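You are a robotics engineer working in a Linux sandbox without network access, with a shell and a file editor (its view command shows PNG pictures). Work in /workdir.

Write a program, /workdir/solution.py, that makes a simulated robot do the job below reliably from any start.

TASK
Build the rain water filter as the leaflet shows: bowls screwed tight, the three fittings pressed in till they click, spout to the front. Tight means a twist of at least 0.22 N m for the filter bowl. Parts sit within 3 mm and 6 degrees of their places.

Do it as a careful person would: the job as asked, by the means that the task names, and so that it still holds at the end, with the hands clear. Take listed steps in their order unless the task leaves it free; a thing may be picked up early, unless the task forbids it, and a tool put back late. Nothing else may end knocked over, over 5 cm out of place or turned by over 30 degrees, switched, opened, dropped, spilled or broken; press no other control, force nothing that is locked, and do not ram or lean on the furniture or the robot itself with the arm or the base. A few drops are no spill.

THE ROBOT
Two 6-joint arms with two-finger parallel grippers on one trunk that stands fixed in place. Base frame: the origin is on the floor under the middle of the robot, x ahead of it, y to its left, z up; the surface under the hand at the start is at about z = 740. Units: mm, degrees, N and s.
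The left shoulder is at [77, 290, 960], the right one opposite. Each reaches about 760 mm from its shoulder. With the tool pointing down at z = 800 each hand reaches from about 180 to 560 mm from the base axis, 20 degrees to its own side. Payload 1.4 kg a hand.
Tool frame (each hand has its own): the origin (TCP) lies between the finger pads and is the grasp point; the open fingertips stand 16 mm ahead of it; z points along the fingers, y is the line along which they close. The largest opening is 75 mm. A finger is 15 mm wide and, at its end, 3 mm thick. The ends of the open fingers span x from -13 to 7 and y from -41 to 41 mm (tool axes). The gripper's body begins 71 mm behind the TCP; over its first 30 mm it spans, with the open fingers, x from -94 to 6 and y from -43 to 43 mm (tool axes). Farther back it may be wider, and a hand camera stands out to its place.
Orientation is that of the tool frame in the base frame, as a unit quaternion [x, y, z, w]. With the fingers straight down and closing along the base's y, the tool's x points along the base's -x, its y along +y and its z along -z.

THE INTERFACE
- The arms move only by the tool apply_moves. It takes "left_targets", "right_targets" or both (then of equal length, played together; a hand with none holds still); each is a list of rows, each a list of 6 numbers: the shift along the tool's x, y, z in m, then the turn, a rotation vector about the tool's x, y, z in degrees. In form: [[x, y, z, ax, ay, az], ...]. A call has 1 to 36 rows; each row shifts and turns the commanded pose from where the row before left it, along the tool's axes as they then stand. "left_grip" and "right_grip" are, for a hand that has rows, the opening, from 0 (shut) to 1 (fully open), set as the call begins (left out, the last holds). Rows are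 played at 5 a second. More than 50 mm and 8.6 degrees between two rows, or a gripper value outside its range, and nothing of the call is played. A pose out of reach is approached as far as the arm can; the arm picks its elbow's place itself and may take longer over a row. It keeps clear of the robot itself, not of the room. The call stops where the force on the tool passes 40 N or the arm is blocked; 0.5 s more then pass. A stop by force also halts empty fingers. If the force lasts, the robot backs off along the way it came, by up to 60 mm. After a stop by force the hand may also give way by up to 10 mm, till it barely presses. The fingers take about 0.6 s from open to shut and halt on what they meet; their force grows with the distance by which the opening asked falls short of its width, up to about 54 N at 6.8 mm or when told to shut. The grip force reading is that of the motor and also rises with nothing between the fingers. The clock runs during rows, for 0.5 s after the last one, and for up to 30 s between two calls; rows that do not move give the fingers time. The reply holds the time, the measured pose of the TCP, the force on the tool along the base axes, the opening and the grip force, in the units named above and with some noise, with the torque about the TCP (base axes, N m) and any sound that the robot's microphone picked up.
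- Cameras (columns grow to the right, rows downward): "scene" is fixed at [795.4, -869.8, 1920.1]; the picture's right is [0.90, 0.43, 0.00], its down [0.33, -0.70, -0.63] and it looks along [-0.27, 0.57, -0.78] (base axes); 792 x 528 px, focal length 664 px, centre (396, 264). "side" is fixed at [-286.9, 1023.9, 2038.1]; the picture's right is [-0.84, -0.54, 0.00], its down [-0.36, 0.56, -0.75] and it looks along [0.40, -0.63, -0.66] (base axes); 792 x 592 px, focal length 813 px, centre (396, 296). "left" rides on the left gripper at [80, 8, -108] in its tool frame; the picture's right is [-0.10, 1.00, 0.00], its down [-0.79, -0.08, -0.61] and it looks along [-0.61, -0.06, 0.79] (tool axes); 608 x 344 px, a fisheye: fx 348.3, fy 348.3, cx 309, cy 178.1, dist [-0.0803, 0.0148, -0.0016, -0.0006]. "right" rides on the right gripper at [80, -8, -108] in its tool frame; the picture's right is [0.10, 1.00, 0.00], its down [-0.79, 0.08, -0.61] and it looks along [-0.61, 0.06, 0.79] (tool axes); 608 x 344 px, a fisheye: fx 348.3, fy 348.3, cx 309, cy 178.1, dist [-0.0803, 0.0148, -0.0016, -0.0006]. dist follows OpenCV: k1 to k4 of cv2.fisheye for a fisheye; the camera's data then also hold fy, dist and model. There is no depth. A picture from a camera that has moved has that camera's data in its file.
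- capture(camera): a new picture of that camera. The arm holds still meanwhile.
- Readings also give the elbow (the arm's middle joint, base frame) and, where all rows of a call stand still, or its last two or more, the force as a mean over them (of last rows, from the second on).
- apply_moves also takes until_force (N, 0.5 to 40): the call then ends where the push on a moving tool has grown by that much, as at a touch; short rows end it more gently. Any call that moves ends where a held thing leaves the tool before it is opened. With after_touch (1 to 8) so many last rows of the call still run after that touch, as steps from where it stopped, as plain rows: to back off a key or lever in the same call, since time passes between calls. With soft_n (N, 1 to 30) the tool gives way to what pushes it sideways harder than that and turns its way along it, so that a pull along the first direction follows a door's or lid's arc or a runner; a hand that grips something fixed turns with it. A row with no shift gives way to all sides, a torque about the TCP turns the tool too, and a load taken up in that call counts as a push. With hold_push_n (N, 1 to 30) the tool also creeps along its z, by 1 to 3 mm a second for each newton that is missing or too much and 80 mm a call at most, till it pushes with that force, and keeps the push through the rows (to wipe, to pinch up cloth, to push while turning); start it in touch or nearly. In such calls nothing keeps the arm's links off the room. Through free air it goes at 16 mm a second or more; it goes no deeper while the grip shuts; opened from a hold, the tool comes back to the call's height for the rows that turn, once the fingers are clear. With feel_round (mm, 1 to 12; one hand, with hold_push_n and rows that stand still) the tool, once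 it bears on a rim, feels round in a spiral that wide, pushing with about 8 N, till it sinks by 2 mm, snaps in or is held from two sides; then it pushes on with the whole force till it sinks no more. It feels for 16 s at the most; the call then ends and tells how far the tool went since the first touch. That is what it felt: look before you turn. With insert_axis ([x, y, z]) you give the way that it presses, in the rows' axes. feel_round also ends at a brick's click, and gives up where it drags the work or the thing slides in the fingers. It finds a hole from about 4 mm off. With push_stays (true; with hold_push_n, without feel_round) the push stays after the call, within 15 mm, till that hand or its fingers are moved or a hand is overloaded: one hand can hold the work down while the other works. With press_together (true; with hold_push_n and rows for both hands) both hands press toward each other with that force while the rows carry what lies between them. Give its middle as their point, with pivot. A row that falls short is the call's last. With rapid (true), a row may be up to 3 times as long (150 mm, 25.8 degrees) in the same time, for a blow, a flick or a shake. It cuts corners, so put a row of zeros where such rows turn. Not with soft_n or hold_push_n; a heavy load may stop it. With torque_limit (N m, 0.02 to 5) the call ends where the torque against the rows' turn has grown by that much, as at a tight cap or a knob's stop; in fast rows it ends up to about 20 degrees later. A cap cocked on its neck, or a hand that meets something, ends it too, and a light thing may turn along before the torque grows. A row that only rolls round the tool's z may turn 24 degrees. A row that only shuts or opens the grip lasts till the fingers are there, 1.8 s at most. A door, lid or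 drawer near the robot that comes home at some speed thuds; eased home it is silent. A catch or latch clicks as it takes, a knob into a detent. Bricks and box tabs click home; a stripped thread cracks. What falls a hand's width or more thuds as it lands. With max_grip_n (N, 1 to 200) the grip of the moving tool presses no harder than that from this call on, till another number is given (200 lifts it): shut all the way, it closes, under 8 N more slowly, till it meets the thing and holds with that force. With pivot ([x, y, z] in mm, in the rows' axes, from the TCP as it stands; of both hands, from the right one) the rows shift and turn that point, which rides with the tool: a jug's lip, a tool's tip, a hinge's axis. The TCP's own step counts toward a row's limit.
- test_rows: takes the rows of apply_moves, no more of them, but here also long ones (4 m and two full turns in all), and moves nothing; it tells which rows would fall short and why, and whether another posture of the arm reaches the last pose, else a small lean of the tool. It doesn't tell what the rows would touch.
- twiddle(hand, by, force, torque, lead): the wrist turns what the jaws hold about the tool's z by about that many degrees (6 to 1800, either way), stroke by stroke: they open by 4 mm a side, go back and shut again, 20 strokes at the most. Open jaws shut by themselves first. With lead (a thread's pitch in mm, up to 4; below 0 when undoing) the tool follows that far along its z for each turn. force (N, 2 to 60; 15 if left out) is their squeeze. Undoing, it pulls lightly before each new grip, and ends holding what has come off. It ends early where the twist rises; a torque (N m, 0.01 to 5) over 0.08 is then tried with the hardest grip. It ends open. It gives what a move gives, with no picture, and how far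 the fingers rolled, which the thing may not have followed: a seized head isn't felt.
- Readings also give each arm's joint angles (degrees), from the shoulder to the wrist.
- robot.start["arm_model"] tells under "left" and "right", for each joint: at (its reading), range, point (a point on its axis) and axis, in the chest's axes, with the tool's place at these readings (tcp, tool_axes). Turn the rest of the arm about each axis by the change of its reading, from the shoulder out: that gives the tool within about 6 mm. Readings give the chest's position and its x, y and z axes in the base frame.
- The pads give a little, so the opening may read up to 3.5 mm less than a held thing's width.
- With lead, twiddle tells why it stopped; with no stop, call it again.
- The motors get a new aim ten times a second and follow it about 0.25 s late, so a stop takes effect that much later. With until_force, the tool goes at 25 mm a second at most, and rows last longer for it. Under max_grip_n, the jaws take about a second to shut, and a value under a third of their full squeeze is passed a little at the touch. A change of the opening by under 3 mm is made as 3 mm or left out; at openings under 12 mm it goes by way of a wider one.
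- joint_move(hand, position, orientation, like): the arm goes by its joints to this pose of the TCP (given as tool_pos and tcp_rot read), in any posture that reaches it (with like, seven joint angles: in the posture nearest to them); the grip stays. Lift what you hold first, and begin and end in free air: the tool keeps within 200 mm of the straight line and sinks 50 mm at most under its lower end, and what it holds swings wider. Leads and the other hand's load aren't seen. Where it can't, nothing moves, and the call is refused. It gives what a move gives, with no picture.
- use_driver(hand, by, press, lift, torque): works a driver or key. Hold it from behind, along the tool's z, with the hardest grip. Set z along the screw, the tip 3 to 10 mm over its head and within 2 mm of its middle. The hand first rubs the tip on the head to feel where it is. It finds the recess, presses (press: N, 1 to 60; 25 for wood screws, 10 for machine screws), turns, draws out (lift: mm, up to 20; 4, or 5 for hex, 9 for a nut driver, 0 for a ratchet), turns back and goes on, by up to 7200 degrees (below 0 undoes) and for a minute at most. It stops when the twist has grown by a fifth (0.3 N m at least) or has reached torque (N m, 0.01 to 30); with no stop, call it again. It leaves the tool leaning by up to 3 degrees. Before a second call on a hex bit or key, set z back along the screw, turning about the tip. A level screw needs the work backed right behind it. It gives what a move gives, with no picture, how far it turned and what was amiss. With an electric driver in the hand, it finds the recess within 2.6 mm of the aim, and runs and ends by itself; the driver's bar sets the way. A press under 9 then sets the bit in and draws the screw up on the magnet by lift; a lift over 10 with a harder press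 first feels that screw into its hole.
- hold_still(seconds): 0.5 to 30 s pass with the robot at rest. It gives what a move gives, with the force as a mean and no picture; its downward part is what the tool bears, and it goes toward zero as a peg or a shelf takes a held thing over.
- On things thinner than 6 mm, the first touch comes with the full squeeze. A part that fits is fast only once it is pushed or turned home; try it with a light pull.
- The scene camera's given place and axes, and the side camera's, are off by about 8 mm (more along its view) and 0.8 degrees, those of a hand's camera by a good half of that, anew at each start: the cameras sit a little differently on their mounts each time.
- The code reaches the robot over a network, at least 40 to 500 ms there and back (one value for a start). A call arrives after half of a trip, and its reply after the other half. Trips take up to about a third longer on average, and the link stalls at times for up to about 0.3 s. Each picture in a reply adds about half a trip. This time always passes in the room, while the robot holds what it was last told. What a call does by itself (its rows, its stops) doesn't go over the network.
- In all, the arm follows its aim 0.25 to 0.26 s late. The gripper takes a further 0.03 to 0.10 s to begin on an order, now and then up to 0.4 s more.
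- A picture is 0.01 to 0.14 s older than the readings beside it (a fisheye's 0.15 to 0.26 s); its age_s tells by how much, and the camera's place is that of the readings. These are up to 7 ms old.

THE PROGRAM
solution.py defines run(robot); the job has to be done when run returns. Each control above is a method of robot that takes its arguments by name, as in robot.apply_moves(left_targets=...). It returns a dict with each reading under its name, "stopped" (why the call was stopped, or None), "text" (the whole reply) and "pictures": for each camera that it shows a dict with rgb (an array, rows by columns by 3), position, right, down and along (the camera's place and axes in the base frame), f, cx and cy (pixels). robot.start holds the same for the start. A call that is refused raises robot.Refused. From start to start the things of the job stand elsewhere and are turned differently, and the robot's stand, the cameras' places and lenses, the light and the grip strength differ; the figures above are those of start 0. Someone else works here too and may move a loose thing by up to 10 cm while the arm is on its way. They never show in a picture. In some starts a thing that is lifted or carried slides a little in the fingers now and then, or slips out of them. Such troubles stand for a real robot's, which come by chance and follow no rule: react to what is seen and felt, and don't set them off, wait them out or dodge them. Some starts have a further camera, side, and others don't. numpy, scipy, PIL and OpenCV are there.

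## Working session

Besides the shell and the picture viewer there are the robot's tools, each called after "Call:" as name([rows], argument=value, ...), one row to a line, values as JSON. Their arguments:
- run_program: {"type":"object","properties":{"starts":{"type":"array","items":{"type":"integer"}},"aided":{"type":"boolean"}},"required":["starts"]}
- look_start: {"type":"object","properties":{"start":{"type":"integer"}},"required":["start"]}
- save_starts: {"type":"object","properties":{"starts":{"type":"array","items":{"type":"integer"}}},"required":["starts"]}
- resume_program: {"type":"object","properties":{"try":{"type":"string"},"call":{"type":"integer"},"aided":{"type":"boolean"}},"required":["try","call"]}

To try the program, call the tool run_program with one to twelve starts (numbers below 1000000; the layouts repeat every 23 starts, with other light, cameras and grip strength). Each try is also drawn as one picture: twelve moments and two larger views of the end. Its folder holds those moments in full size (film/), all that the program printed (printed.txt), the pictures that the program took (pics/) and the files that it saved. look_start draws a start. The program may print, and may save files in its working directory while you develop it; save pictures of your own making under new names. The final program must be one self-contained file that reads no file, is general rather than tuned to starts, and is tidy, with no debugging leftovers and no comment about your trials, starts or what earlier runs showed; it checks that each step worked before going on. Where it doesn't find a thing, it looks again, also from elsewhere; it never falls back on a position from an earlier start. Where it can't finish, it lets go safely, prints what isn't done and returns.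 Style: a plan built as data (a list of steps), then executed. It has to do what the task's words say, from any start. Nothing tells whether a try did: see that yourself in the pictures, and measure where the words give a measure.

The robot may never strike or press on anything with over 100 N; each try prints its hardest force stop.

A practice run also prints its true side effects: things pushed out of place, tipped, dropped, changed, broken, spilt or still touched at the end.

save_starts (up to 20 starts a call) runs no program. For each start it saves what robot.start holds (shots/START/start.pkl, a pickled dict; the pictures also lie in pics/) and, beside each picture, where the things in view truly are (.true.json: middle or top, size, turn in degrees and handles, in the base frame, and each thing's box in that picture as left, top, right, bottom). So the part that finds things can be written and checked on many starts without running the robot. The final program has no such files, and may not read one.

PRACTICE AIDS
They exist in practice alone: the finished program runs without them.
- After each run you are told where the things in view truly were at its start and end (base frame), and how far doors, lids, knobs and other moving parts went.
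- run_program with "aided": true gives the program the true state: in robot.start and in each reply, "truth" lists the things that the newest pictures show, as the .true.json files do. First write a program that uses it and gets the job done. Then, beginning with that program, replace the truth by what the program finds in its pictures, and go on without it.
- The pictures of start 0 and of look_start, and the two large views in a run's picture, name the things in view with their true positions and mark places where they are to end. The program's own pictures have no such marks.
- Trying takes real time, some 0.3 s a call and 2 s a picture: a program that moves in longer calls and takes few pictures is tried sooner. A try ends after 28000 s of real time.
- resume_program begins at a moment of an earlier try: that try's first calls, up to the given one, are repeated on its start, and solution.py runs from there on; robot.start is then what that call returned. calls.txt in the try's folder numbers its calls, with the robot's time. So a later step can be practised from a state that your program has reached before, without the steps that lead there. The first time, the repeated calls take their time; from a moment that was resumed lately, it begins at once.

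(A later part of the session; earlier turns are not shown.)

```bash
cd /workdir; cat src/g_plan.py; cat dev/x_log.py dev/x_base.py dev/brief.sh resume.sh
```

```text
# ---------------------------------------------------------------- choosing grasps

SPINS = np.arange(0.0, 360, 15)
TILTS = np.arange(-180.0, 180, 7.5)
HOVER = 60.0


@functools.cache
def grasps_of(kind):
    """Tool poses in a thing's frame, by grip and tilt and then by spin about its axis, and their drawbacks."""
    tools = np.array([tool_pose((0, 0, height), SPINS, tilt) @ shift(np.negative(pinch))
                      for height, pinch, _ in kind.grips for tilt in TILTS])
    drawbacks = np.repeat([grip[2] for grip in kind.grips], len(TILTS))[:, None] + 0 * SPINS
    if kind is GAUGE:
        drawbacks += 3 * ramp(angle_between(apply(tools, nominal_mount('left')[:3, 3]) - kind.middle, UP), 32, 22)
    arms = [piece for piece in kind.pieces if kind is SPOUT and piece.colour == 'chrome']
    for pieces, opening, least in [(kind.pieces, kind.width + 6, 1)] + [([piece], kind.width - 2, 3) for piece in arms]:
        balls = gripper_balls(opening)
        points, radii = apply(tools.reshape(-1, 4, 4), balls[:, :3]), balls[:, 3] + 3 * (balls[:, 2] < -55)
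        drawbacks[gaps(points, radii, [(pieces, np.eye(4))], 5).reshape(drawbacks.shape) < least] = np.inf
    return tools, drawbacks


@dataclass(eq=False)
class Station:
    """Where a thing is taken from or put.

    It is clear of everything at lift above the pose, and goes into a hole over the last entry of that. Care weighs
    a tilted hand. Parts that are yet to be mounted do not stand in the way of the station where it is at present.
    """
    pose: np.ndarray
    lift: float = 40.0
    entry: float = 0.0
    cost: float = 0.0
    care: float = 0.3
    present: bool = False


@dataclass
class Hold:
    """How a hand gets at a thing: the tool's pose in the thing's frame, the way out, and the opening on it."""
    arm: Arm
    station: Station
    tool: np.ndarray
    way: np.ndarray
    opening: float


def gap_cost(gap):
    return np.where(gap > -2, 10 / np.clip(gap, 1, 20) - 0.5 + 4 * np.maximum(1 - gap, 0), np.inf)


class Planner:
    """Finds the easiest way of getting a thing to a station, with a change of grasp or of hand where that helps."""
    LEG = 4.0

    def __init__(self, cell, thing, to_come=(), part=None):
        self.cell, self.thing, self.kind, self.to_come = cell, thing, part or thing.kind, list(to_come)
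        self.arms = list(cell.arms.values())
        self.tools, self.drawbacks = grasps_of(self.kind)
        self.openings = (min(self.kind.width + 22, 75), self.kind.width + 12, self.kind.width + 4)

    def level_costs(self, station, tools):
        """What can be told of grasps from the table alone."""
        T, balls = station.pose @ tools, gripper_balls(self.openings[1])
        gap = (T[..., 2, :3] @ balls[:, :3].T + T[..., 2, 3:] - balls[:, 3] + allowance(balls)).min(-1) - TABLE
        tilt, roll = angle_between(T[..., :3, 2], -UP), 90 - angle_between(T[..., :3, 1], UP)
        return np.where(gap > 2, station.care * (tilt / 45) ** 2 + (roll / 20) ** 2, np.inf), gap_cost(gap)

    def reach_costs(self, arm, station, tools):
        T = station.pose @ tools
        q = arm.joints(T)
        room = np.minimum(leeway(q), leeway(arm.joints(shift(0, 0, max(station.lift, HOVER)) @ T)))
        snags = sum(np.abs(q - snag).max(-1) < 14 for snag in arm.snags)
        return np.where(room > 2.5, 4 / np.maximum(room, 1) + 2 * snags, np.inf)

    def gap_costs(self, arm, station, tools):
        """The cost of the gaps round each grasp, with the best way out and opening for it."""
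        T = station.pose @ tools

        def least(way, distances, opening, k, itself=()):
            extra = [*itself, *([] if station.present else self.to_come)]
            q = arm.joints(shift(way[k] * distances[:, None, None]) @ T[k]).reshape(-1, 6)
            gap = self.cell.clearance(arm, np.nan_to_num(q), opening, [self.thing], extra, load=False, far=20)
            return np.where(leeway(q) > 1, gap, -99).reshape(len(distances), -1).min(0)

        up = np.tile(UP, (len(T), 1))
        loaded = least(up, np.linspace(0, station.lift, 4), self.kind.width, slice(None))
        best, ways, openings = np.full(len(T), -99.0), up.copy(), np.zeros(len(T))
        for way in (up, -T[:, :3, 2]):
            for opening in self.openings:
                k = np.nonzero((best < np.minimum(loaded, 6)) & (loaded > -2))[0]
                if len(k):
                    gap = least(way, np.array([0, 12, 25, 40, HOVER]), opening, k, [(self.kind.pieces, station.pose)])
                    k, gap = k[gap > best[k] + 0.5], gap[gap > best[k] + 0.5]
                    best[k], ways[k], openings[k] = gap, way[k], opening
        return gap_cost(np.minimum(best, loaded)), ways, openings

    def costs(self, station, exact=True, arms=None, tools=None):
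        """The cost of each grasp at a station, by arm; if not exact, as though nothing stood near."""
        drawbacks = self.drawbacks / 2 if tools is None else 0
        tools = self.tools if tools is None else tools
        level, table = self.level_costs(station, tools)
        out = []
        for arm in arms or self.arms:
            cost = drawbacks + level
            k = np.isfinite(cost)
            cost[k] += self.reach_costs(arm, station, tools[k])
            k = np.isfinite(cost)
            if k.any():
                cost[k] += self.gap_costs(arm, station, tools[k])[0] if exact else table[k]
            out.append(cost)
        return np.array(out)

    def hold(self, arm, station, tool):
        _, ways, openings = self.gap_costs(arm, station, tool[None])
        return Hold(arm, station, tool, ways[0], max(openings[0], self.kind.width + 10))

    def makeshifts(self, arm):
        """Places to put down a thing that lies so in the hand that none of its safe rests can be reached."""
        turns = [tool_pose((0, 0, 0), 0.0, tilt) @ arm.grasp for tilt in np.arange(-45, 70, 7.5)]
        leans = np.array([angle_between(turned[:3, 2], UP) for turned, _ in self.kind.waysides])
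        rests = [(turned, np.abs(angle_between(turned[:3, 2], UP) - leans).min() / 4) for turned in turns]
        stations = self.waysides(sorted(rests, key=lambda rest: rest[1])[:5])
        return stations + [Station(shift(0, 0, 7) @ s.pose, cost=s.cost + 4) for s in stations]

    def waysides(self, rests=None):
        """Free spots of the table where the thing can be put down, in its safe rests."""
        x, y, _ = self.cell.manifold.pose[:3, 3]
        spots = np.transpose(grid(np.arange(max(x - 215, 290), x + 130, 20), np.arange(y - 480, y + 490, 20), [TABLE + 15]))
        room = gaps(spots[:, None], np.array([self.kind.radius]), self.cell.scenery(self.thing) + self.cell.unknown, 55)
        worth = room - 0.05 * np.abs(norm(np.abs(spots[:, :2]) - (60, 300)) - 400)
        stations = []
        while len(stations) < 400 and (room > 12).any():
            k = np.argmax(np.where(room > 12, worth, -np.inf))
            for turned, cost in rests or self.kind.waysides:
                for yaw in [0] if turned[2, 2] > 0.999 and self.kind.round else range(0, 360, 30):
                    stations.append(Station(shift(*spots[k, :2], 0) @ rz(yaw) @ self.kind.resting(turned), cost=cost + 15 / room[k]))
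            room = np.where(norm(spots - spots[k]) < 95, 0, room)
        return stations

    def cheapest(self, costs):
        """Costs by arm and grasp; for a round thing, all spins of a grasp are the same grasp."""
        return costs.min(-1, keepdims=True) if self.kind.round else costs

    def chain(self, first, goals, tables, direct):
        """The cheapest stations that lead to one of the goals, and the whole cost for each first grasp."""
        stations = list(tables)
        cost = np.array([self.cheapest(tables[s]) for s in stations])
        flat, extra = cost.reshape(len(cost), -1), np.array([s.cost for s in stations])
        is_goal = np.array([s in goals for s in stations])
        rest = np.where(is_goal, extra, np.inf)
        for _ in range(3):
            rest = np.where(is_goal, extra, (flat + (flat + rest[:, None]).min(0)).min(1) + self.LEG + extra)
        through = flat + rest[:, None]
        opening = np.where(is_goal[:, None] & (not direct), np.inf, through)
        whole = first + opening.min(0).reshape(cost.shape[1:]) + self.LEG
        path = [opening[:, self.cheapest(whole).argmin()].argmin()]
        while not is_goal[path[-1]] and len(path) < 5:
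            path.append(through[:, (flat[path[-1]] + through.min(0)).argmin()].argmin())
        return [stations[k] for k in path], whole

    def lift(self):
        """How far the thing has to rise from where it is."""
        x, y, z = apply(inv(self.cell.manifold.pose), self.thing.pose[:3, 3])
        return max(SEATS[self.kind].clear - z, 40) if abs(x) < 42 and abs(y) < 215 and z > DECK - 5 else 40

    def first_leg(self, goals, direct=True):
        """The cost of the whole way, the hold to take the thing by, and the station to take it to."""
        start = Station(self.thing.pose, lift=self.lift(), present=True)
        first = self.costs(start)
        tables, exact = {}, set()
        for more in (lambda: goals, self.waysides) if np.isfinite(first.min()) else ():
            tables.update({s: self.costs(s, False) for s in more()})
            for _ in range(40):
                path, whole = self.chain(first, goals, tables, direct)
                if exact.issuperset(path) or np.isinf(whole.min()):
                    break
                tables.update({s: self.costs(s) for s in path if s not in exact})
                exact.update(path)
            if whole.min() < 2 * self.LEG + 3:
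                break
        if np.isinf(first.min()) or np.isinf(whole.min()):
            return np.inf, None, None
        arm, *grasp = np.unravel_index(whole.argmin(), whole.shape)
        return whole.min(), self.hold(self.arms[arm], start, self.tools[tuple(grasp)]), path[0]

    def landing(self, arm, stations):
        """The best hold at one of the stations for the thing as it lies in the hand, if there is any."""
        tools = rz(np.arange(0, 360, 7.5) if self.kind.round else np.zeros(1)) @ inv(arm.grasp)
        options = [(self.costs(s, False, [arm], tools).min() + s.cost, s) for s in stations]
        best = (np.inf, None, None)
        for least, station in sorted(options, key=lambda option: option[0]):
            if least < best[0]:
                costs = self.costs(station, True, [arm], tools)[0] + station.cost
                best = min(best, (costs.min(), station, tools[costs.argmin()]), key=lambda option: option[0])
        return self.hold(arm, *best[1:]) if best[1] else None

    def turnable(self, pose):
        """The turns away from a pose in the seat that can be undone there, stroke by stroke."""
        fine = functools.cache(lambda turn: self.costs(Station(pose @ rz(turn), lift=0, care=2)) < 9)
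        turns = []
        for step in (15.0, -15.0):
            turns += itertools.takewhile(lambda turn: (fine(turn - step) & fine(turn)).any(), step * np.arange(1, 10))
        return turns

    def turning_hold(self, pose, angle):
        """A hold for working on the thing in its seat, and how much of a turn by the angle it allows."""
        angle = np.clip(angle, -120, 120)
        turns = np.r_[0, angle - np.sign(angle) * np.arange(0, max(abs(angle) - 3, 1), 15)[::-1]]
        stations = [Station(pose @ rz(a), lift=0, care=2) for a in turns]
        costs = np.maximum.accumulate([self.costs(s) for s in stations])[1:]
        costs += 3 * (len(costs) / np.arange(1, len(turns)) - 1)[:, None, None, None]
        if np.isinf(costs.min()):
            return None, 0.0
        k, arm, *grasp = np.unravel_index(costs.argmin(), costs.shape)
        holds = [self.hold(self.arms[arm], s, self.tools[tuple(grasp)]) for s in stations[:k + 2]]
        holds[0].opening = min(hold.opening for hold in holds)
        return holds[0], turns[k + 1]
import base64,zlib,traceback
NAMES={'seal':'rubber seal','bowl':'filter bowl','gauge':'pressure gauge','spout':'outlet spout'}
ALL={k.name:k for k,_ in INVENTORY}
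class Spy:
    def __init__(s,r):
        s.r=r;s.n=0;s.said=set();s.t=r.start.get('time',0);s.truth=r.start.get('truth');s.pics=0;s.start=r.start;s.Refused=r.Refused
    def __getattr__(s,name):
        f=getattr(s.r,name)
        def call(**k):
            s.n+=1;rep=f(**k);s.t=rep.get('time',s.t)
            if name=='capture':s.truth=rep.get('truth');s.pics+=1
            if rep.get('stopped'):log('STOP',rep['stopped'])
            for l in rep.get('text','').splitlines():
                if l.lower().startswith('heard'):log(l)
                elif name!='capture' and not rep.get('stopped') and not l.startswith(('left_','right_','time','chest','truth')) and l[:25] not in s.said and 'joints allow' not in l:log('TEXT',l[:300]);s.said.add(l[:25])
            return rep
        return call
SPY=None;CELL_=None
def log(*a):print('%4d %4.0f'%(SPY.n,SPY.t),*a)
def r1(v):return str(np.round(v,1).tolist()).replace(' ','')
def to_true():
    M=CELL_.manifold.pose;return shift(490+50*round((M[0,3]-490)/50),10+50*round((M[1,3]-10)/50),740)@inv(M)
def versus(kind,pose):
    P=to_true()@pose;c=apply(P,kind.middle);T=[t for t in SPY.truth or [] if t['name']==NAMES.get(kind.name,kind.name)]
    me='at%s tilt%d'%(str(np.round(c).astype(int).tolist()).replace(' ',''),round(angle_between(P[:3,2],UP)))+('' if kind.round else ' yaw%d'%wrap(heading(P[:3,0])+90))
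    if not T:return me
    t=min(T,key=lambda t:norm(c-t['centre']));return me+' | true-est%s tilt%d'%(r1(t['centre']-c),t['tilt'])+('' if kind.round else ' yaw%d'%t['yaw'])
FITS=[]
_fit=fit_thing
def fit_thing(*a,**k):
    f=_fit(*a,**k);FITS.append(f);SW[0]=a[0] is SPOUT and a[1][2,2]>.9;del FITS[:-14];return f
def sh(n=1):
    r=' '.join('%d/%d'%(f.agreeing,f.expected) for f in (FITS if n>1 else [max(FITS[-(5 if SW[0] else 1):],key=lambda f:f.share)] if FITS else [])[-n:]);return r
SW=[0]
def wrapm(cls,name,before=None,after=None):
    old=getattr(cls,name)
    def new(self,*a,**k):
        if before:before(self,*a,**k)
        r=old(self,*a,**k)
        if after:after(self,r,*a,**k)
        return r
    setattr(cls,name,new)
def hd(h):
    T=h.station.pose@h.tool
    return '%s q%s tilt%d roll%d o%d%s'%(h.arm.hand[0],str(np.round(h.arm.joints(T)).astype(int).tolist()).replace(' ',''),angle_between(T[:3,2],-UP),90-angle_between(T[:3,1],UP),h.opening,'' if h.way[2]>.999 else ' back')
def save_state(b):
    c=b.cell
    st=dict(M=c.manifold.pose,things=[(t.kind.name,t.pose,t.seat,t.lost,t.missed,t.faint,t.threaded,t.fast) for t in c.things],labels={y:k.name for y,k in b.labels.items()},
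      arms={h:dict({k:getattr(a,k) for k in('lag','way','trim','tints','synced','aim','command','reading','opening')},cal=(a.calibration.values,a.calibration.spread,a.calibration.sightings,a.calibration.finger_sightings)) for h,a in c.arms.items()})
    pickle.dump(st,open('state_%d.pkl'%SPY.n,'wb'))
def step_in(name):
    def f(b,kind,y):
        log('==',name,kind.name,y,'cpu%d'%time.process_time());save_state(b)
    return f
for _n in('clear','place','screw','press'):wrapm(Builder,_n,step_in(_n))
wrapm(Builder,'take',lambda b,t,h:log(' take',t.kind.name,hd(h)))
wrapm(Builder,'grip',lambda b,k,h,g,*a:log('  aim',versus(k,g@inv(h.tool)),sh()),lambda b,r,k,h,g,*a:log('  gripped %.1f miss'%h.arm.opening,r1(h.arm.miss(g)),hd(h) if h.station.lift==0 else ''))
wrapm(Builder,'check_hand',lambda b,a:setattr(b,'g0',a.grasp),lambda b,s,a:log('  inhand',r1(untwist(a.grasp@shift(a.held.kind.middle)@inv(b.g0@shift(a.held.kind.middle)))[[4]]),r1(apply(a.grasp,a.held.kind.middle)-apply(b.g0,a.held.kind.middle)),sh(2),'o%.1f'%a.opening,versus(a.held.kind,s.pose@inv(a.calibration.mount())@a.grasp),'bias',r1(apply(s.bias,a.tool[:3,3])-a.tool[:3,3]) if s.sighting else None))
_settle=Arm.settle
def settle(a,goal,back,point=(0,0,0),*x,**k):
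    M=[];a.miss=lambda g,p=(0,0,0):(M.append(Arm.miss(a,g,p)),M[-1])[1]
    try:_settle(a,goal,back,point,*x,**k)
    finally:del a.miss
    if norm(M[-1])>2.5:log('   settle',r1(M),'F',r1(a.force))
Arm.settle=settle
wrapm(Planner,'makeshifts',lambda p,a:log(' MAKESHIFT'))
def played(a,r,aims,*x,**k):
    d=a.aim-a.reading
    if VERB or (np.abs(d).max()>5 and norm(a.force)<9):log('   OFF',a.hand[0],'aim',r1(a.aim),'d',r1(d),'F',r1(a.force),len(aims))
VERB=False
wrapm(Arm,'play',None,played)
def skipping(name):
    old=getattr(Builder,name)
    setattr(Builder,name,lambda b,k,y:None if STATE and (name=='clear' and any(t.seat is not None for t in b.cell.things) or b.seated(k,y) and (b.seated(k,y).fast or k not in(BOWL,HOSE_TAIL,GAUGE,SPOUT))) else old(b,k,y))
def lower_in(b,a,st,g):
    log('  lower',hd(b.way_out[a]),'to',r1((to_true()@st.pose)[:3,3]));b.cell.goal=(g,a.grasp[:3,3])
wrapm(Builder,'lower',lower_in,lambda b,r,a,st,g:log('   down',r1(a.miss(g,a.grasp[:3,3])),'F',r1(a.force)))
def pushed(a,r,f,p,q):
    log("   push",max(f),r1(apply(inv(CELL_.manifold.pose)@a.tool,p)),'F',r1(a.force))
wrapm(Arm,'push',None,pushed)
wrapm(Builder,'confirm',None,lambda b,r,a,t,*x:log('  confirm',versus(t.kind,t.pose),sh()))
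def swung(b,r,a,g,s,e,f=0):
    if r>.3:log('   swing %.0f torque %.2f'%(e,r),r1(a.miss(g(e))))
    b.swings=getattr(b,'swings',[])+[(e-s,r)]
wrapm(Builder,'swing',None,swung)
def screwed(b,r,k,y):log('  turned',sum(d for d,_ in b.swings if d<0),'free torque',r1(np.percentile([t*100 for d,t in b.swings if d<-10],[10,50,90])))
wrapm(Builder,'screw',lambda b,k,y:setattr(b,'swings',[]),screwed)
class Abort(Exception):pass
def recovering(b):
    log(' recover');b.troubles=getattr(b,'troubles',0)+1
    if b.troubles>MAXT:raise Abort()
MAXT=14
wrapm(Builder,'recover',recovering)
wrapm(Builder,'astray',None,lambda b,r,t:t.kind.round or log('  astray %.1f'%r,versus(t.kind,t.pose),sh()))
wrapm(Watcher,'seek',lambda w,t:log(' SEEK',t.kind.name,versus(t.kind,t.pose),sh()),lambda w,r,t:log('  found',versus(t.kind,t.pose),sh()))
def surveyed(w,labels):
    log('survey',[k.name[:4] for k in labels.values()],'pics',SPY.pics,'sightings',[len(a.calibration.sightings) for a in w.cell.arms.values()]);SPY.truth=[t for T in SEEN[::-1] for t in T]
    print('   ',[(t.kind.name[:5],versus(t.kind,t.pose).split('true-est')[-1].split(' ')[0]) for t in w.cell.things]);BUILDER.labels=labels
SEEN=[]
wrapm(Watcher,'survey',None,surveyed)
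def looked(c,s,a):
    SEEN.append(SPY.truth or [])
    pickle.dump(dict(pose=s.pose,mount=a.calibration.mount(),opening=a.opening,hand=a.hand,M=c.manifold.pose,truth=SPY.truth,held=a.held and (a.held.kind.name,a.grasp),things=[(t.kind.name,t.pose) for t in c.standing(c.manifold)]),open('look_%d.pkl'%SPY.n,'wb'))
wrapm(Cell,'look',None,looked)
STATE=globals().get('STATE')
for _n in('clear','place','screw','press'):skipping(_n)
def built(b,r,robot):
    global CELL_,BUILDER
    CELL_,BUILDER=b.cell,b
    if STATE:
        st=pickle.loads(zlib.decompress(base64.b64decode(STATE)));c=b.cell;c.manifold=Thing(MANIFOLD,st['M']);c.things=[Thing(ALL[n],*x) for n,*x in st['things']]
        for h,d in st['arms'].items():
            a=c.arms[h];k=a.calibration;k.values,k.spread,k.sightings,k.finger_sightings=d.pop('cal');a.__dict__.update(d)
        for t in c.things:
            if t.kind is BOWL and t.seat is not None and len(st['things'][0])<6 and np.allclose(t.pose,b.seat_pose(t.seat,SEATS[BOWL].home)):t.fast=True
        b.labels={y:ALL[n] for y,n in st['labels'].items()};b.watcher.survey=lambda:b.labels
wrapm(Builder,'__init__',None,built)
_run=run
def run(robot):
    global SPY
    SPY=Spy(robot)
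    if STATE:
        SPY.start=robot.hold_still(seconds=.5);SPY.n=CALL+1
    try:_run(SPY)
    except Exception:print(traceback.format_exc())
    log('END pics',SPY.pics,'cpu%d'%time.process_time())

import pickle, time
_out = open('out.txt', 'w')
_print = print
def print(*a): _print(*a, file=_out, flush=True)
np.set_printoptions(precision=2, suppress=True, linewidth=190)
#!/bin/bash
# brief.sh RUNPREFIX
for d in $(ls -d /workdir/runs/$1_* | sort -t t -k3 -n); do echo "--- $(basename $d)"; grep -E "Trouble|TEXT|OFF|SEEK|STOP|found|END|Not done|MAKESHIFT|Error|Abort|settle|heard: [^s]" $d/out.txt | grep -v "^Trouble: the .* arm was stopped" | sed 's/; the commanded pose is now the measured one//' | cut -c1-170 | head -${2:-24}; done
#!/bin/bash
# resume.sh RUN CALL [dev files]
cd /workdir; r=$1; c=$2; shift; shift
python3 -c "
import base64,zlib
print('STATE=%r;CALL=$c'%base64.b64encode(zlib.compress(open('runs/$r/state_$c.pkl','rb').read())).decode())" > /tmp/state.py
./mk.sh /tmp/state.py dev/x_log.py "$@"
```

```bash
cd /workdir; cat src/a_geometry.py src/b_shapes.py
```

```text
"""Builds the rain water filter: seals, cartridges, bowls, then the three fittings.

Lengths are in mm and angles in degrees. A pose is a 4 x 4 matrix; most helpers also take stacks of them.
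"""
import contextlib
import functools
import itertools
import math
from dataclasses import dataclass

import cv2
import numpy as np
from scipy.spatial import ConvexHull
from scipy.spatial.transform import Rotation

TABLE = 740.0
UP = np.array([0.0, 0.0, 1.0])


class Trouble(Exception):
    """A step did not work out; it may be tried again."""


# ---------------------------------------------------------------- geometry

def norm(v):
    return np.linalg.norm(v, axis=-1)


def unit(v):
    return np.asarray(v, float) / (norm(v)[..., None] + 1e-12)


def wrap(angle):
    return (angle + 180) % 360 - 180


def shift(x, y=None, z=None):
    p = np.asarray(x, float) if y is None else np.stack(np.broadcast_arrays(x, y, z), -1)
    T = np.tile(np.eye(4), p.shape[:-1] + (1, 1))
    T[..., :3, 3] = p
    return T


def turn(axis, angle):
    a = np.radians(angle)
    i, j = (axis + 1) % 3, (axis + 2) % 3
    T = np.tile(np.eye(4), a.shape + (1, 1))
    T[..., i, i] = T[..., j, j] = np.cos(a)
    T[..., j, i] = np.sin(a)
    T[..., i, j] = -np.sin(a)
    return T


def rx(angle):
    return turn(0, angle)


def ry(angle):
    return turn(1, angle)


def rz(angle):
    return turn(2, angle)


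def inv(T):
    out = np.array(T, float)
    out[..., :3, :3] = np.swapaxes(T[..., :3, :3], -1, -2)
    out[..., :3, 3] = -np.einsum('...ij,...j->...i', out[..., :3, :3], T[..., :3, 3])
    return out


def apply(T, points):
    points = np.asarray(points, float)
    if points.ndim == 1:
        return T[..., :3, :3] @ points + T[..., :3, 3]
    return points @ np.swapaxes(T[..., :3, :3], -1, -2) + T[..., None, :3, 3]


def twist(x):
    """The pose for a shift and a rotation vector."""
    T = np.eye(4)
    T[:3, :3] = cv2.Rodrigues(np.radians(np.asarray(x[3:6], float)))[0]
    T[:3, 3] = x[:3]
    return T


def untwist(T):
    return np.r_[T[:3, 3], Rotation.from_matrix(T[:3, :3]).as_rotvec(degrees=True)]


def blend(A, B, share):
    return A @ twist(untwist(inv(A) @ B) * share)


def angle_between(a, b):
    return np.degrees(np.arccos(np.clip(np.sum(unit(a) * unit(b), -1), -1, 1)))


def heading(v):
    return np.degrees(np.arctan2(v[..., 1], v[..., 0]))


def frame(origin, z, x=(1.0, 0.0, 0.0)):
    """The pose at origin with this z axis and its x axis as near to x as can be."""
    z = unit(z)
    y = np.cross(z, x)
    y = unit(y if norm(y) > 1e-6 else np.cross(z, (0.0, 0.6, 0.8)))
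    T = shift(origin)
    T[:3, :3] = np.c_[np.cross(y, z), y, z]
    return T


def grid(*axes):
    return [a.ravel() for a in np.meshgrid(*axes, indexing='ij')]


# ---------------------------------------------------------------- kinematics

SIDE = {'left': 1.0, 'right': -1.0}
Q_LOW = np.array([-148.0, -88, 2, -88, 2, -118])
Q_HIGH = np.array([173.0, 118, 175, 88, 178, 118])
DOWN = ry(180.0)
WRIST = np.array([-44.0, 0.0, -166.3])


def links(hand, q):
    """The frames of the six joints and of the tool."""
    s = SIDE[hand]
    q = np.moveaxis(np.asarray(q, float), -1, 0)
    out = [shift(60, 300 * s, 960) @ rz(-s * q[0])]
    for move in (shift(20, 0, 0) @ ry(q[1]), shift(0, 0, 264) @ ry(q[2] - 90), shift(245, 0, 60) @ ry(q[3] - 90),
                 shift(0, 0, -74) @ rx(s * (q[4] - 90)), rz(s * q[5]), shift(WRIST) @ DOWN):
        out.append(out[-1] @ move)
    return out


def forward(hand, q):
    return links(hand, q)[-1]


def jacobian(hand, q):
    """The tool's shift (mm) and turn (rad) in the base axes for a radian of each joint."""
    s, L = SIDE[hand], np.array(links(hand, q))
    axes = L[np.arange(6), :3, [2, 1, 1, 1, 0, 2]] * np.array([-s, 1, 1, 1, s, s])[:, None]
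    return np.vstack([np.cross(axes, L[6, :3, 3] - L[:6, :3, 3]).T, axes.T])


def inverse(hand, T):
    """The joint angles for tool poses; not a number where they are out of reach."""
    s = SIDE[hand]
    w = apply(T, WRIST) - (60, 300 * s, 960)
    swing = heading(w)
    M = rz(-swing) @ T @ DOWN
    pitch = np.arctan2(M[..., 0, 2], M[..., 2, 2])
    r = norm(w[..., :2]) - 20 + 74 * np.sin(pitch)
    z = w[..., 2] + 74 * np.cos(pitch)
    upper, fore = 264.0, math.hypot(245, 60)
    c = (r * r + z * z - upper ** 2 - fore ** 2) / (2 * upper * fore)
    bend = np.arccos(np.where(np.abs(c) <= 1, c, np.nan))
    shoulder = np.degrees(np.arctan2(r, z) - np.arctan2(fore * np.sin(bend), upper + fore * np.cos(bend)))
    elbow = np.degrees(bend + math.atan2(60, 245))
    return np.stack([-s * swing, shoulder, elbow, wrap(np.degrees(pitch) + 180 - shoulder - elbow),
                     90 - s * np.degrees(np.arcsin(np.clip(M[..., 1, 2], -1, 1))),
                     s * np.degrees(np.arctan2(M[..., 1, 0], M[..., 1, 1]))], -1)


def leeway(q):
    """How far a posture is from a joint's end or the stretched elbow."""
    room = np.minimum(np.minimum(q - Q_LOW, Q_HIGH - q).min(-1), (q[..., 2] - 25) / 2)
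    return np.nan_to_num(room, nan=-99.0)


def tool_pose(point, azimuth, tilt):
    """Fingers closing level, pointing down and by tilt towards the azimuth."""
    return shift(point) @ rz(azimuth) @ ry(-np.asarray(tilt, float)) @ DOWN


# ---------------------------------------------------------------- shapes

class Piece:
    """A convex piece of a thing, with its colour."""

    def __init__(self, colour, points):
        self.colour = colour
        self.points = np.asarray(points, float)
        hull = ConvexHull(self.points)
        _, first, face = np.unique(np.round(hull.equations, 3) + 0.0, axis=0, return_index=True, return_inverse=True)
        face = face.ravel()
        self.normals, self.offsets = hull.equations[first, :3], hull.equations[first, 3]
        self.edges = np.array([(*np.delete(corners, k), face[i], face[j])
                               for i, corners in enumerate(hull.simplices)
                               for k, j in enumerate(hull.neighbors[i]) if face[i] < face[j]])
        self.middle = self.points.mean(0)
        self.radius = norm(self.points - self.middle).max()

    def hit(self, eye, rays):
        """The distance along each ray to the piece; infinite where the ray misses it."""
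        out = np.full(len(rays), np.inf)
        to = self.middle - eye
        near = np.nonzero(to @ to - (rays @ to) ** 2 < self.radius ** 2)[0]
        if len(near):
            slope = rays[near] @ self.normals.T
            t = -(self.normals @ eye + self.offsets) / np.where(np.abs(slope) < 1e-9, 1e-9, slope)
            enter = np.where(slope < 0, t, 0).max(1)
            leave = np.where(slope >= 0, t, np.inf).min(1)
            out[near] = np.where(enter < leave, enter, np.inf)
        return out

    def rim(self, eye):
        """The edges that make up the silhouette: their first ends and their spans."""
        facing = self.normals @ eye + self.offsets > 0
        e = self.edges[facing[self.edges[:, 2]] != facing[self.edges[:, 3]]]
        return self.points[e[:, 0]], self.points[e[:, 1]] - self.points[e[:, 0]]

    def outline(self, eye, spacing):
        """Evenly spaced points of the silhouette, with the way out at each."""
        start, span = self.rim(eye)
        length = norm(span)
        ends = np.cumsum(length)
        s = np.arange(spacing / 2, length.sum(), spacing)
        k = np.searchsorted(ends, s)
        points = start[k] + span[k] * (1 - (ends[k] - s) / length[k])[:, None]
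        out = unit(np.cross(span[k], points - eye))
        return points, out * np.sign(np.sum(out * (points - self.middle), 1))[:, None]

    def polygon(self, eye):
        """The silhouette's points in their order."""
        start, span = self.rim(eye)
        shares = np.linspace(0, 1, 2 + int(self.radius / norm(self.middle - eye) * 10))
        points = (start + span * shares[:, None, None]).reshape(-1, 3)
        return points[np.argsort(heading(apply(inv(frame(eye, self.middle - eye)), points)))]


def prism(colour, radius, low, high, top=None, at=(0, 0), sides=24):
    a = np.radians(np.arange(sides) * 360 / sides)
    ring = np.c_[np.cos(a), np.sin(a)] * (1 if sides < 12 else 1 + (math.pi / sides) ** 2 / 3)
    return Piece(colour, [[*(p * r + at), z] for r, z in ((radius, low), (top or radius, high)) for p in ring])


def block(colour, xs, ys, zs):
    return Piece(colour, np.transpose(grid(xs, ys, zs)))


def bar(colour, radius, a, b):
    return Piece(colour, apply(frame(a, np.subtract(b, a), (0, 1, 0)), prism(colour, radius, 0, math.dist(a, b), sides=12).points))


def hoop(colour, radius, cord, count=18):
    section = apply(shift(radius * (1 + (math.pi / count) ** 2 / 3), 0, cord) @ ry(np.arange(0.0, 360, 45)), (1.03 * cord, 0, 0))
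    return [Piece(colour, np.vstack(apply(rz(360 / count * np.array([k, k + 1])), section))) for k in range(count)]


def first_hit(scene, rays):
    """For rays from a camera and (pieces, pose in the camera) pairs: number, colour and distance of the nearest piece."""
    colours, reach = ['table'], [np.full(len(rays), 1e8)]
    for pieces, T in scene:
        eye, local = inv(T)[:3, 3], rays @ T[:3, :3]
        colours += [p.colour for p in pieces]
        reach += [p.hit(eye, local) for p in pieces]
    nearest = np.argmin(reach, 0)
    return nearest - 1, np.array(colours)[nearest], np.min(reach, 0)


class Lens:
    def __init__(self, picture):
        self.size = np.array(picture['rgb'].shape[1::-1])
        self.focal = np.array([picture['f'], picture.get('fy', picture['f'])])
        self.centre = np.array([picture['cx'], picture['cy']]) - 0.5
        self.angles = np.linspace(0, 1.4, 1500)
        if picture.get('model') == 'fisheye':
            self.radii = self.angles * np.polyval([*picture['dist'][::-1], 1], self.angles ** 2)
        else:
            self.radii = np.tan(self.angles)

    def project(self, points):
        r = np.maximum(norm(points[..., :2]), 1e-9)
        angle = np.arctan2(r, points[..., 2])
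        d = np.interp(angle, self.angles, self.radii) + np.maximum(angle - self.angles[-1], 0)
        return points[..., :2] * (d / r)[..., None] * self.focal + self.centre

    def rays(self, pixels):
        m = (np.asarray(pixels, float) - self.centre) / self.focal
        d = np.maximum(norm(m), 1e-9)
        angle = np.interp(d, self.radii, self.angles)
        return np.concatenate([m * (np.sin(angle) / d)[..., None], np.cos(angle)[..., None]], -1)

    def inside(self, pixels, border=0):
        return ((pixels >= border) & (pixels <= self.size - 1 - border)).all(-1)

    def borders(self, pieces, T, others=(), spacing=4.0):
        """The colour borders that a thing at T shows: points, normals in the picture, colours inside and outside."""
        eye = inv(T)[:3, 3]
        parts = [p.outline(eye, spacing * norm(p.middle - eye) / self.focal[0]) for p in pieces]
        owner = np.repeat(np.arange(len(parts)), [len(p[0]) for p in parts])
        points, out = (np.vstack(a) for a in zip(*parts))
        seen, out = apply(T, points), out @ T[:3, :3].T
        pixels = self.project(seen)
        along = self.project(seen + 0.1 * np.cross(out, unit(seen))) - pixels
        normals = unit(along[:, ::-1] * (1, -1))
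        normals *= np.sign(np.sum(normals * (self.project(seen + 0.1 * out) - pixels), 1))[:, None]
        keep = self.inside(pixels, 4)
        points, owner, pixels, normals = points[keep], owner[keep], pixels[keep], normals[keep]
        probes = np.vstack([pixels + d * normals for d in (-0.4, -2, 0.4, 2)])
        number, colour, _ = (a.reshape(4, -1) for a in first_hit([(pieces, T), *others], self.rays(probes)))
        keep = (number[0] == owner) & (colour[0] == colour[1]) & (colour[2] == colour[3]) & (colour[0] != colour[2])
        return points[keep], normals[keep], colour[0][keep], colour[2][keep]


def sample(image, pixels):
    u, v = np.moveaxis(pixels.astype(np.float32), -1, 0)
    return cv2.remap(image, u.copy(), v.copy(), cv2.INTER_LINEAR, borderMode=cv2.BORDER_REPLICATE)


def pick(image, pixels):
    u, v = np.moveaxis(np.clip(np.round(pixels), 0, np.array(image.shape[1::-1]) - 1).astype(int), -1, 0)
    return image[v, u]


def ramp(x, low, high):
    return np.clip((x - low) / (high - low), 0, 1).astype(np.float32)


def stated_pose(picture):
    u, _, v = np.linalg.svd(np.transpose([picture['right'], picture['down'], picture['along']]))
    T = shift(picture['position'])
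    T[:3, :3] = u @ v
    return T


def nominal_mount(hand):
    s = SIDE[hand]
    return frame((80, 8 * s, -108), (-0.606, -0.0625 * s, 0.793), (-0.1028 * s, 1, 0))
```

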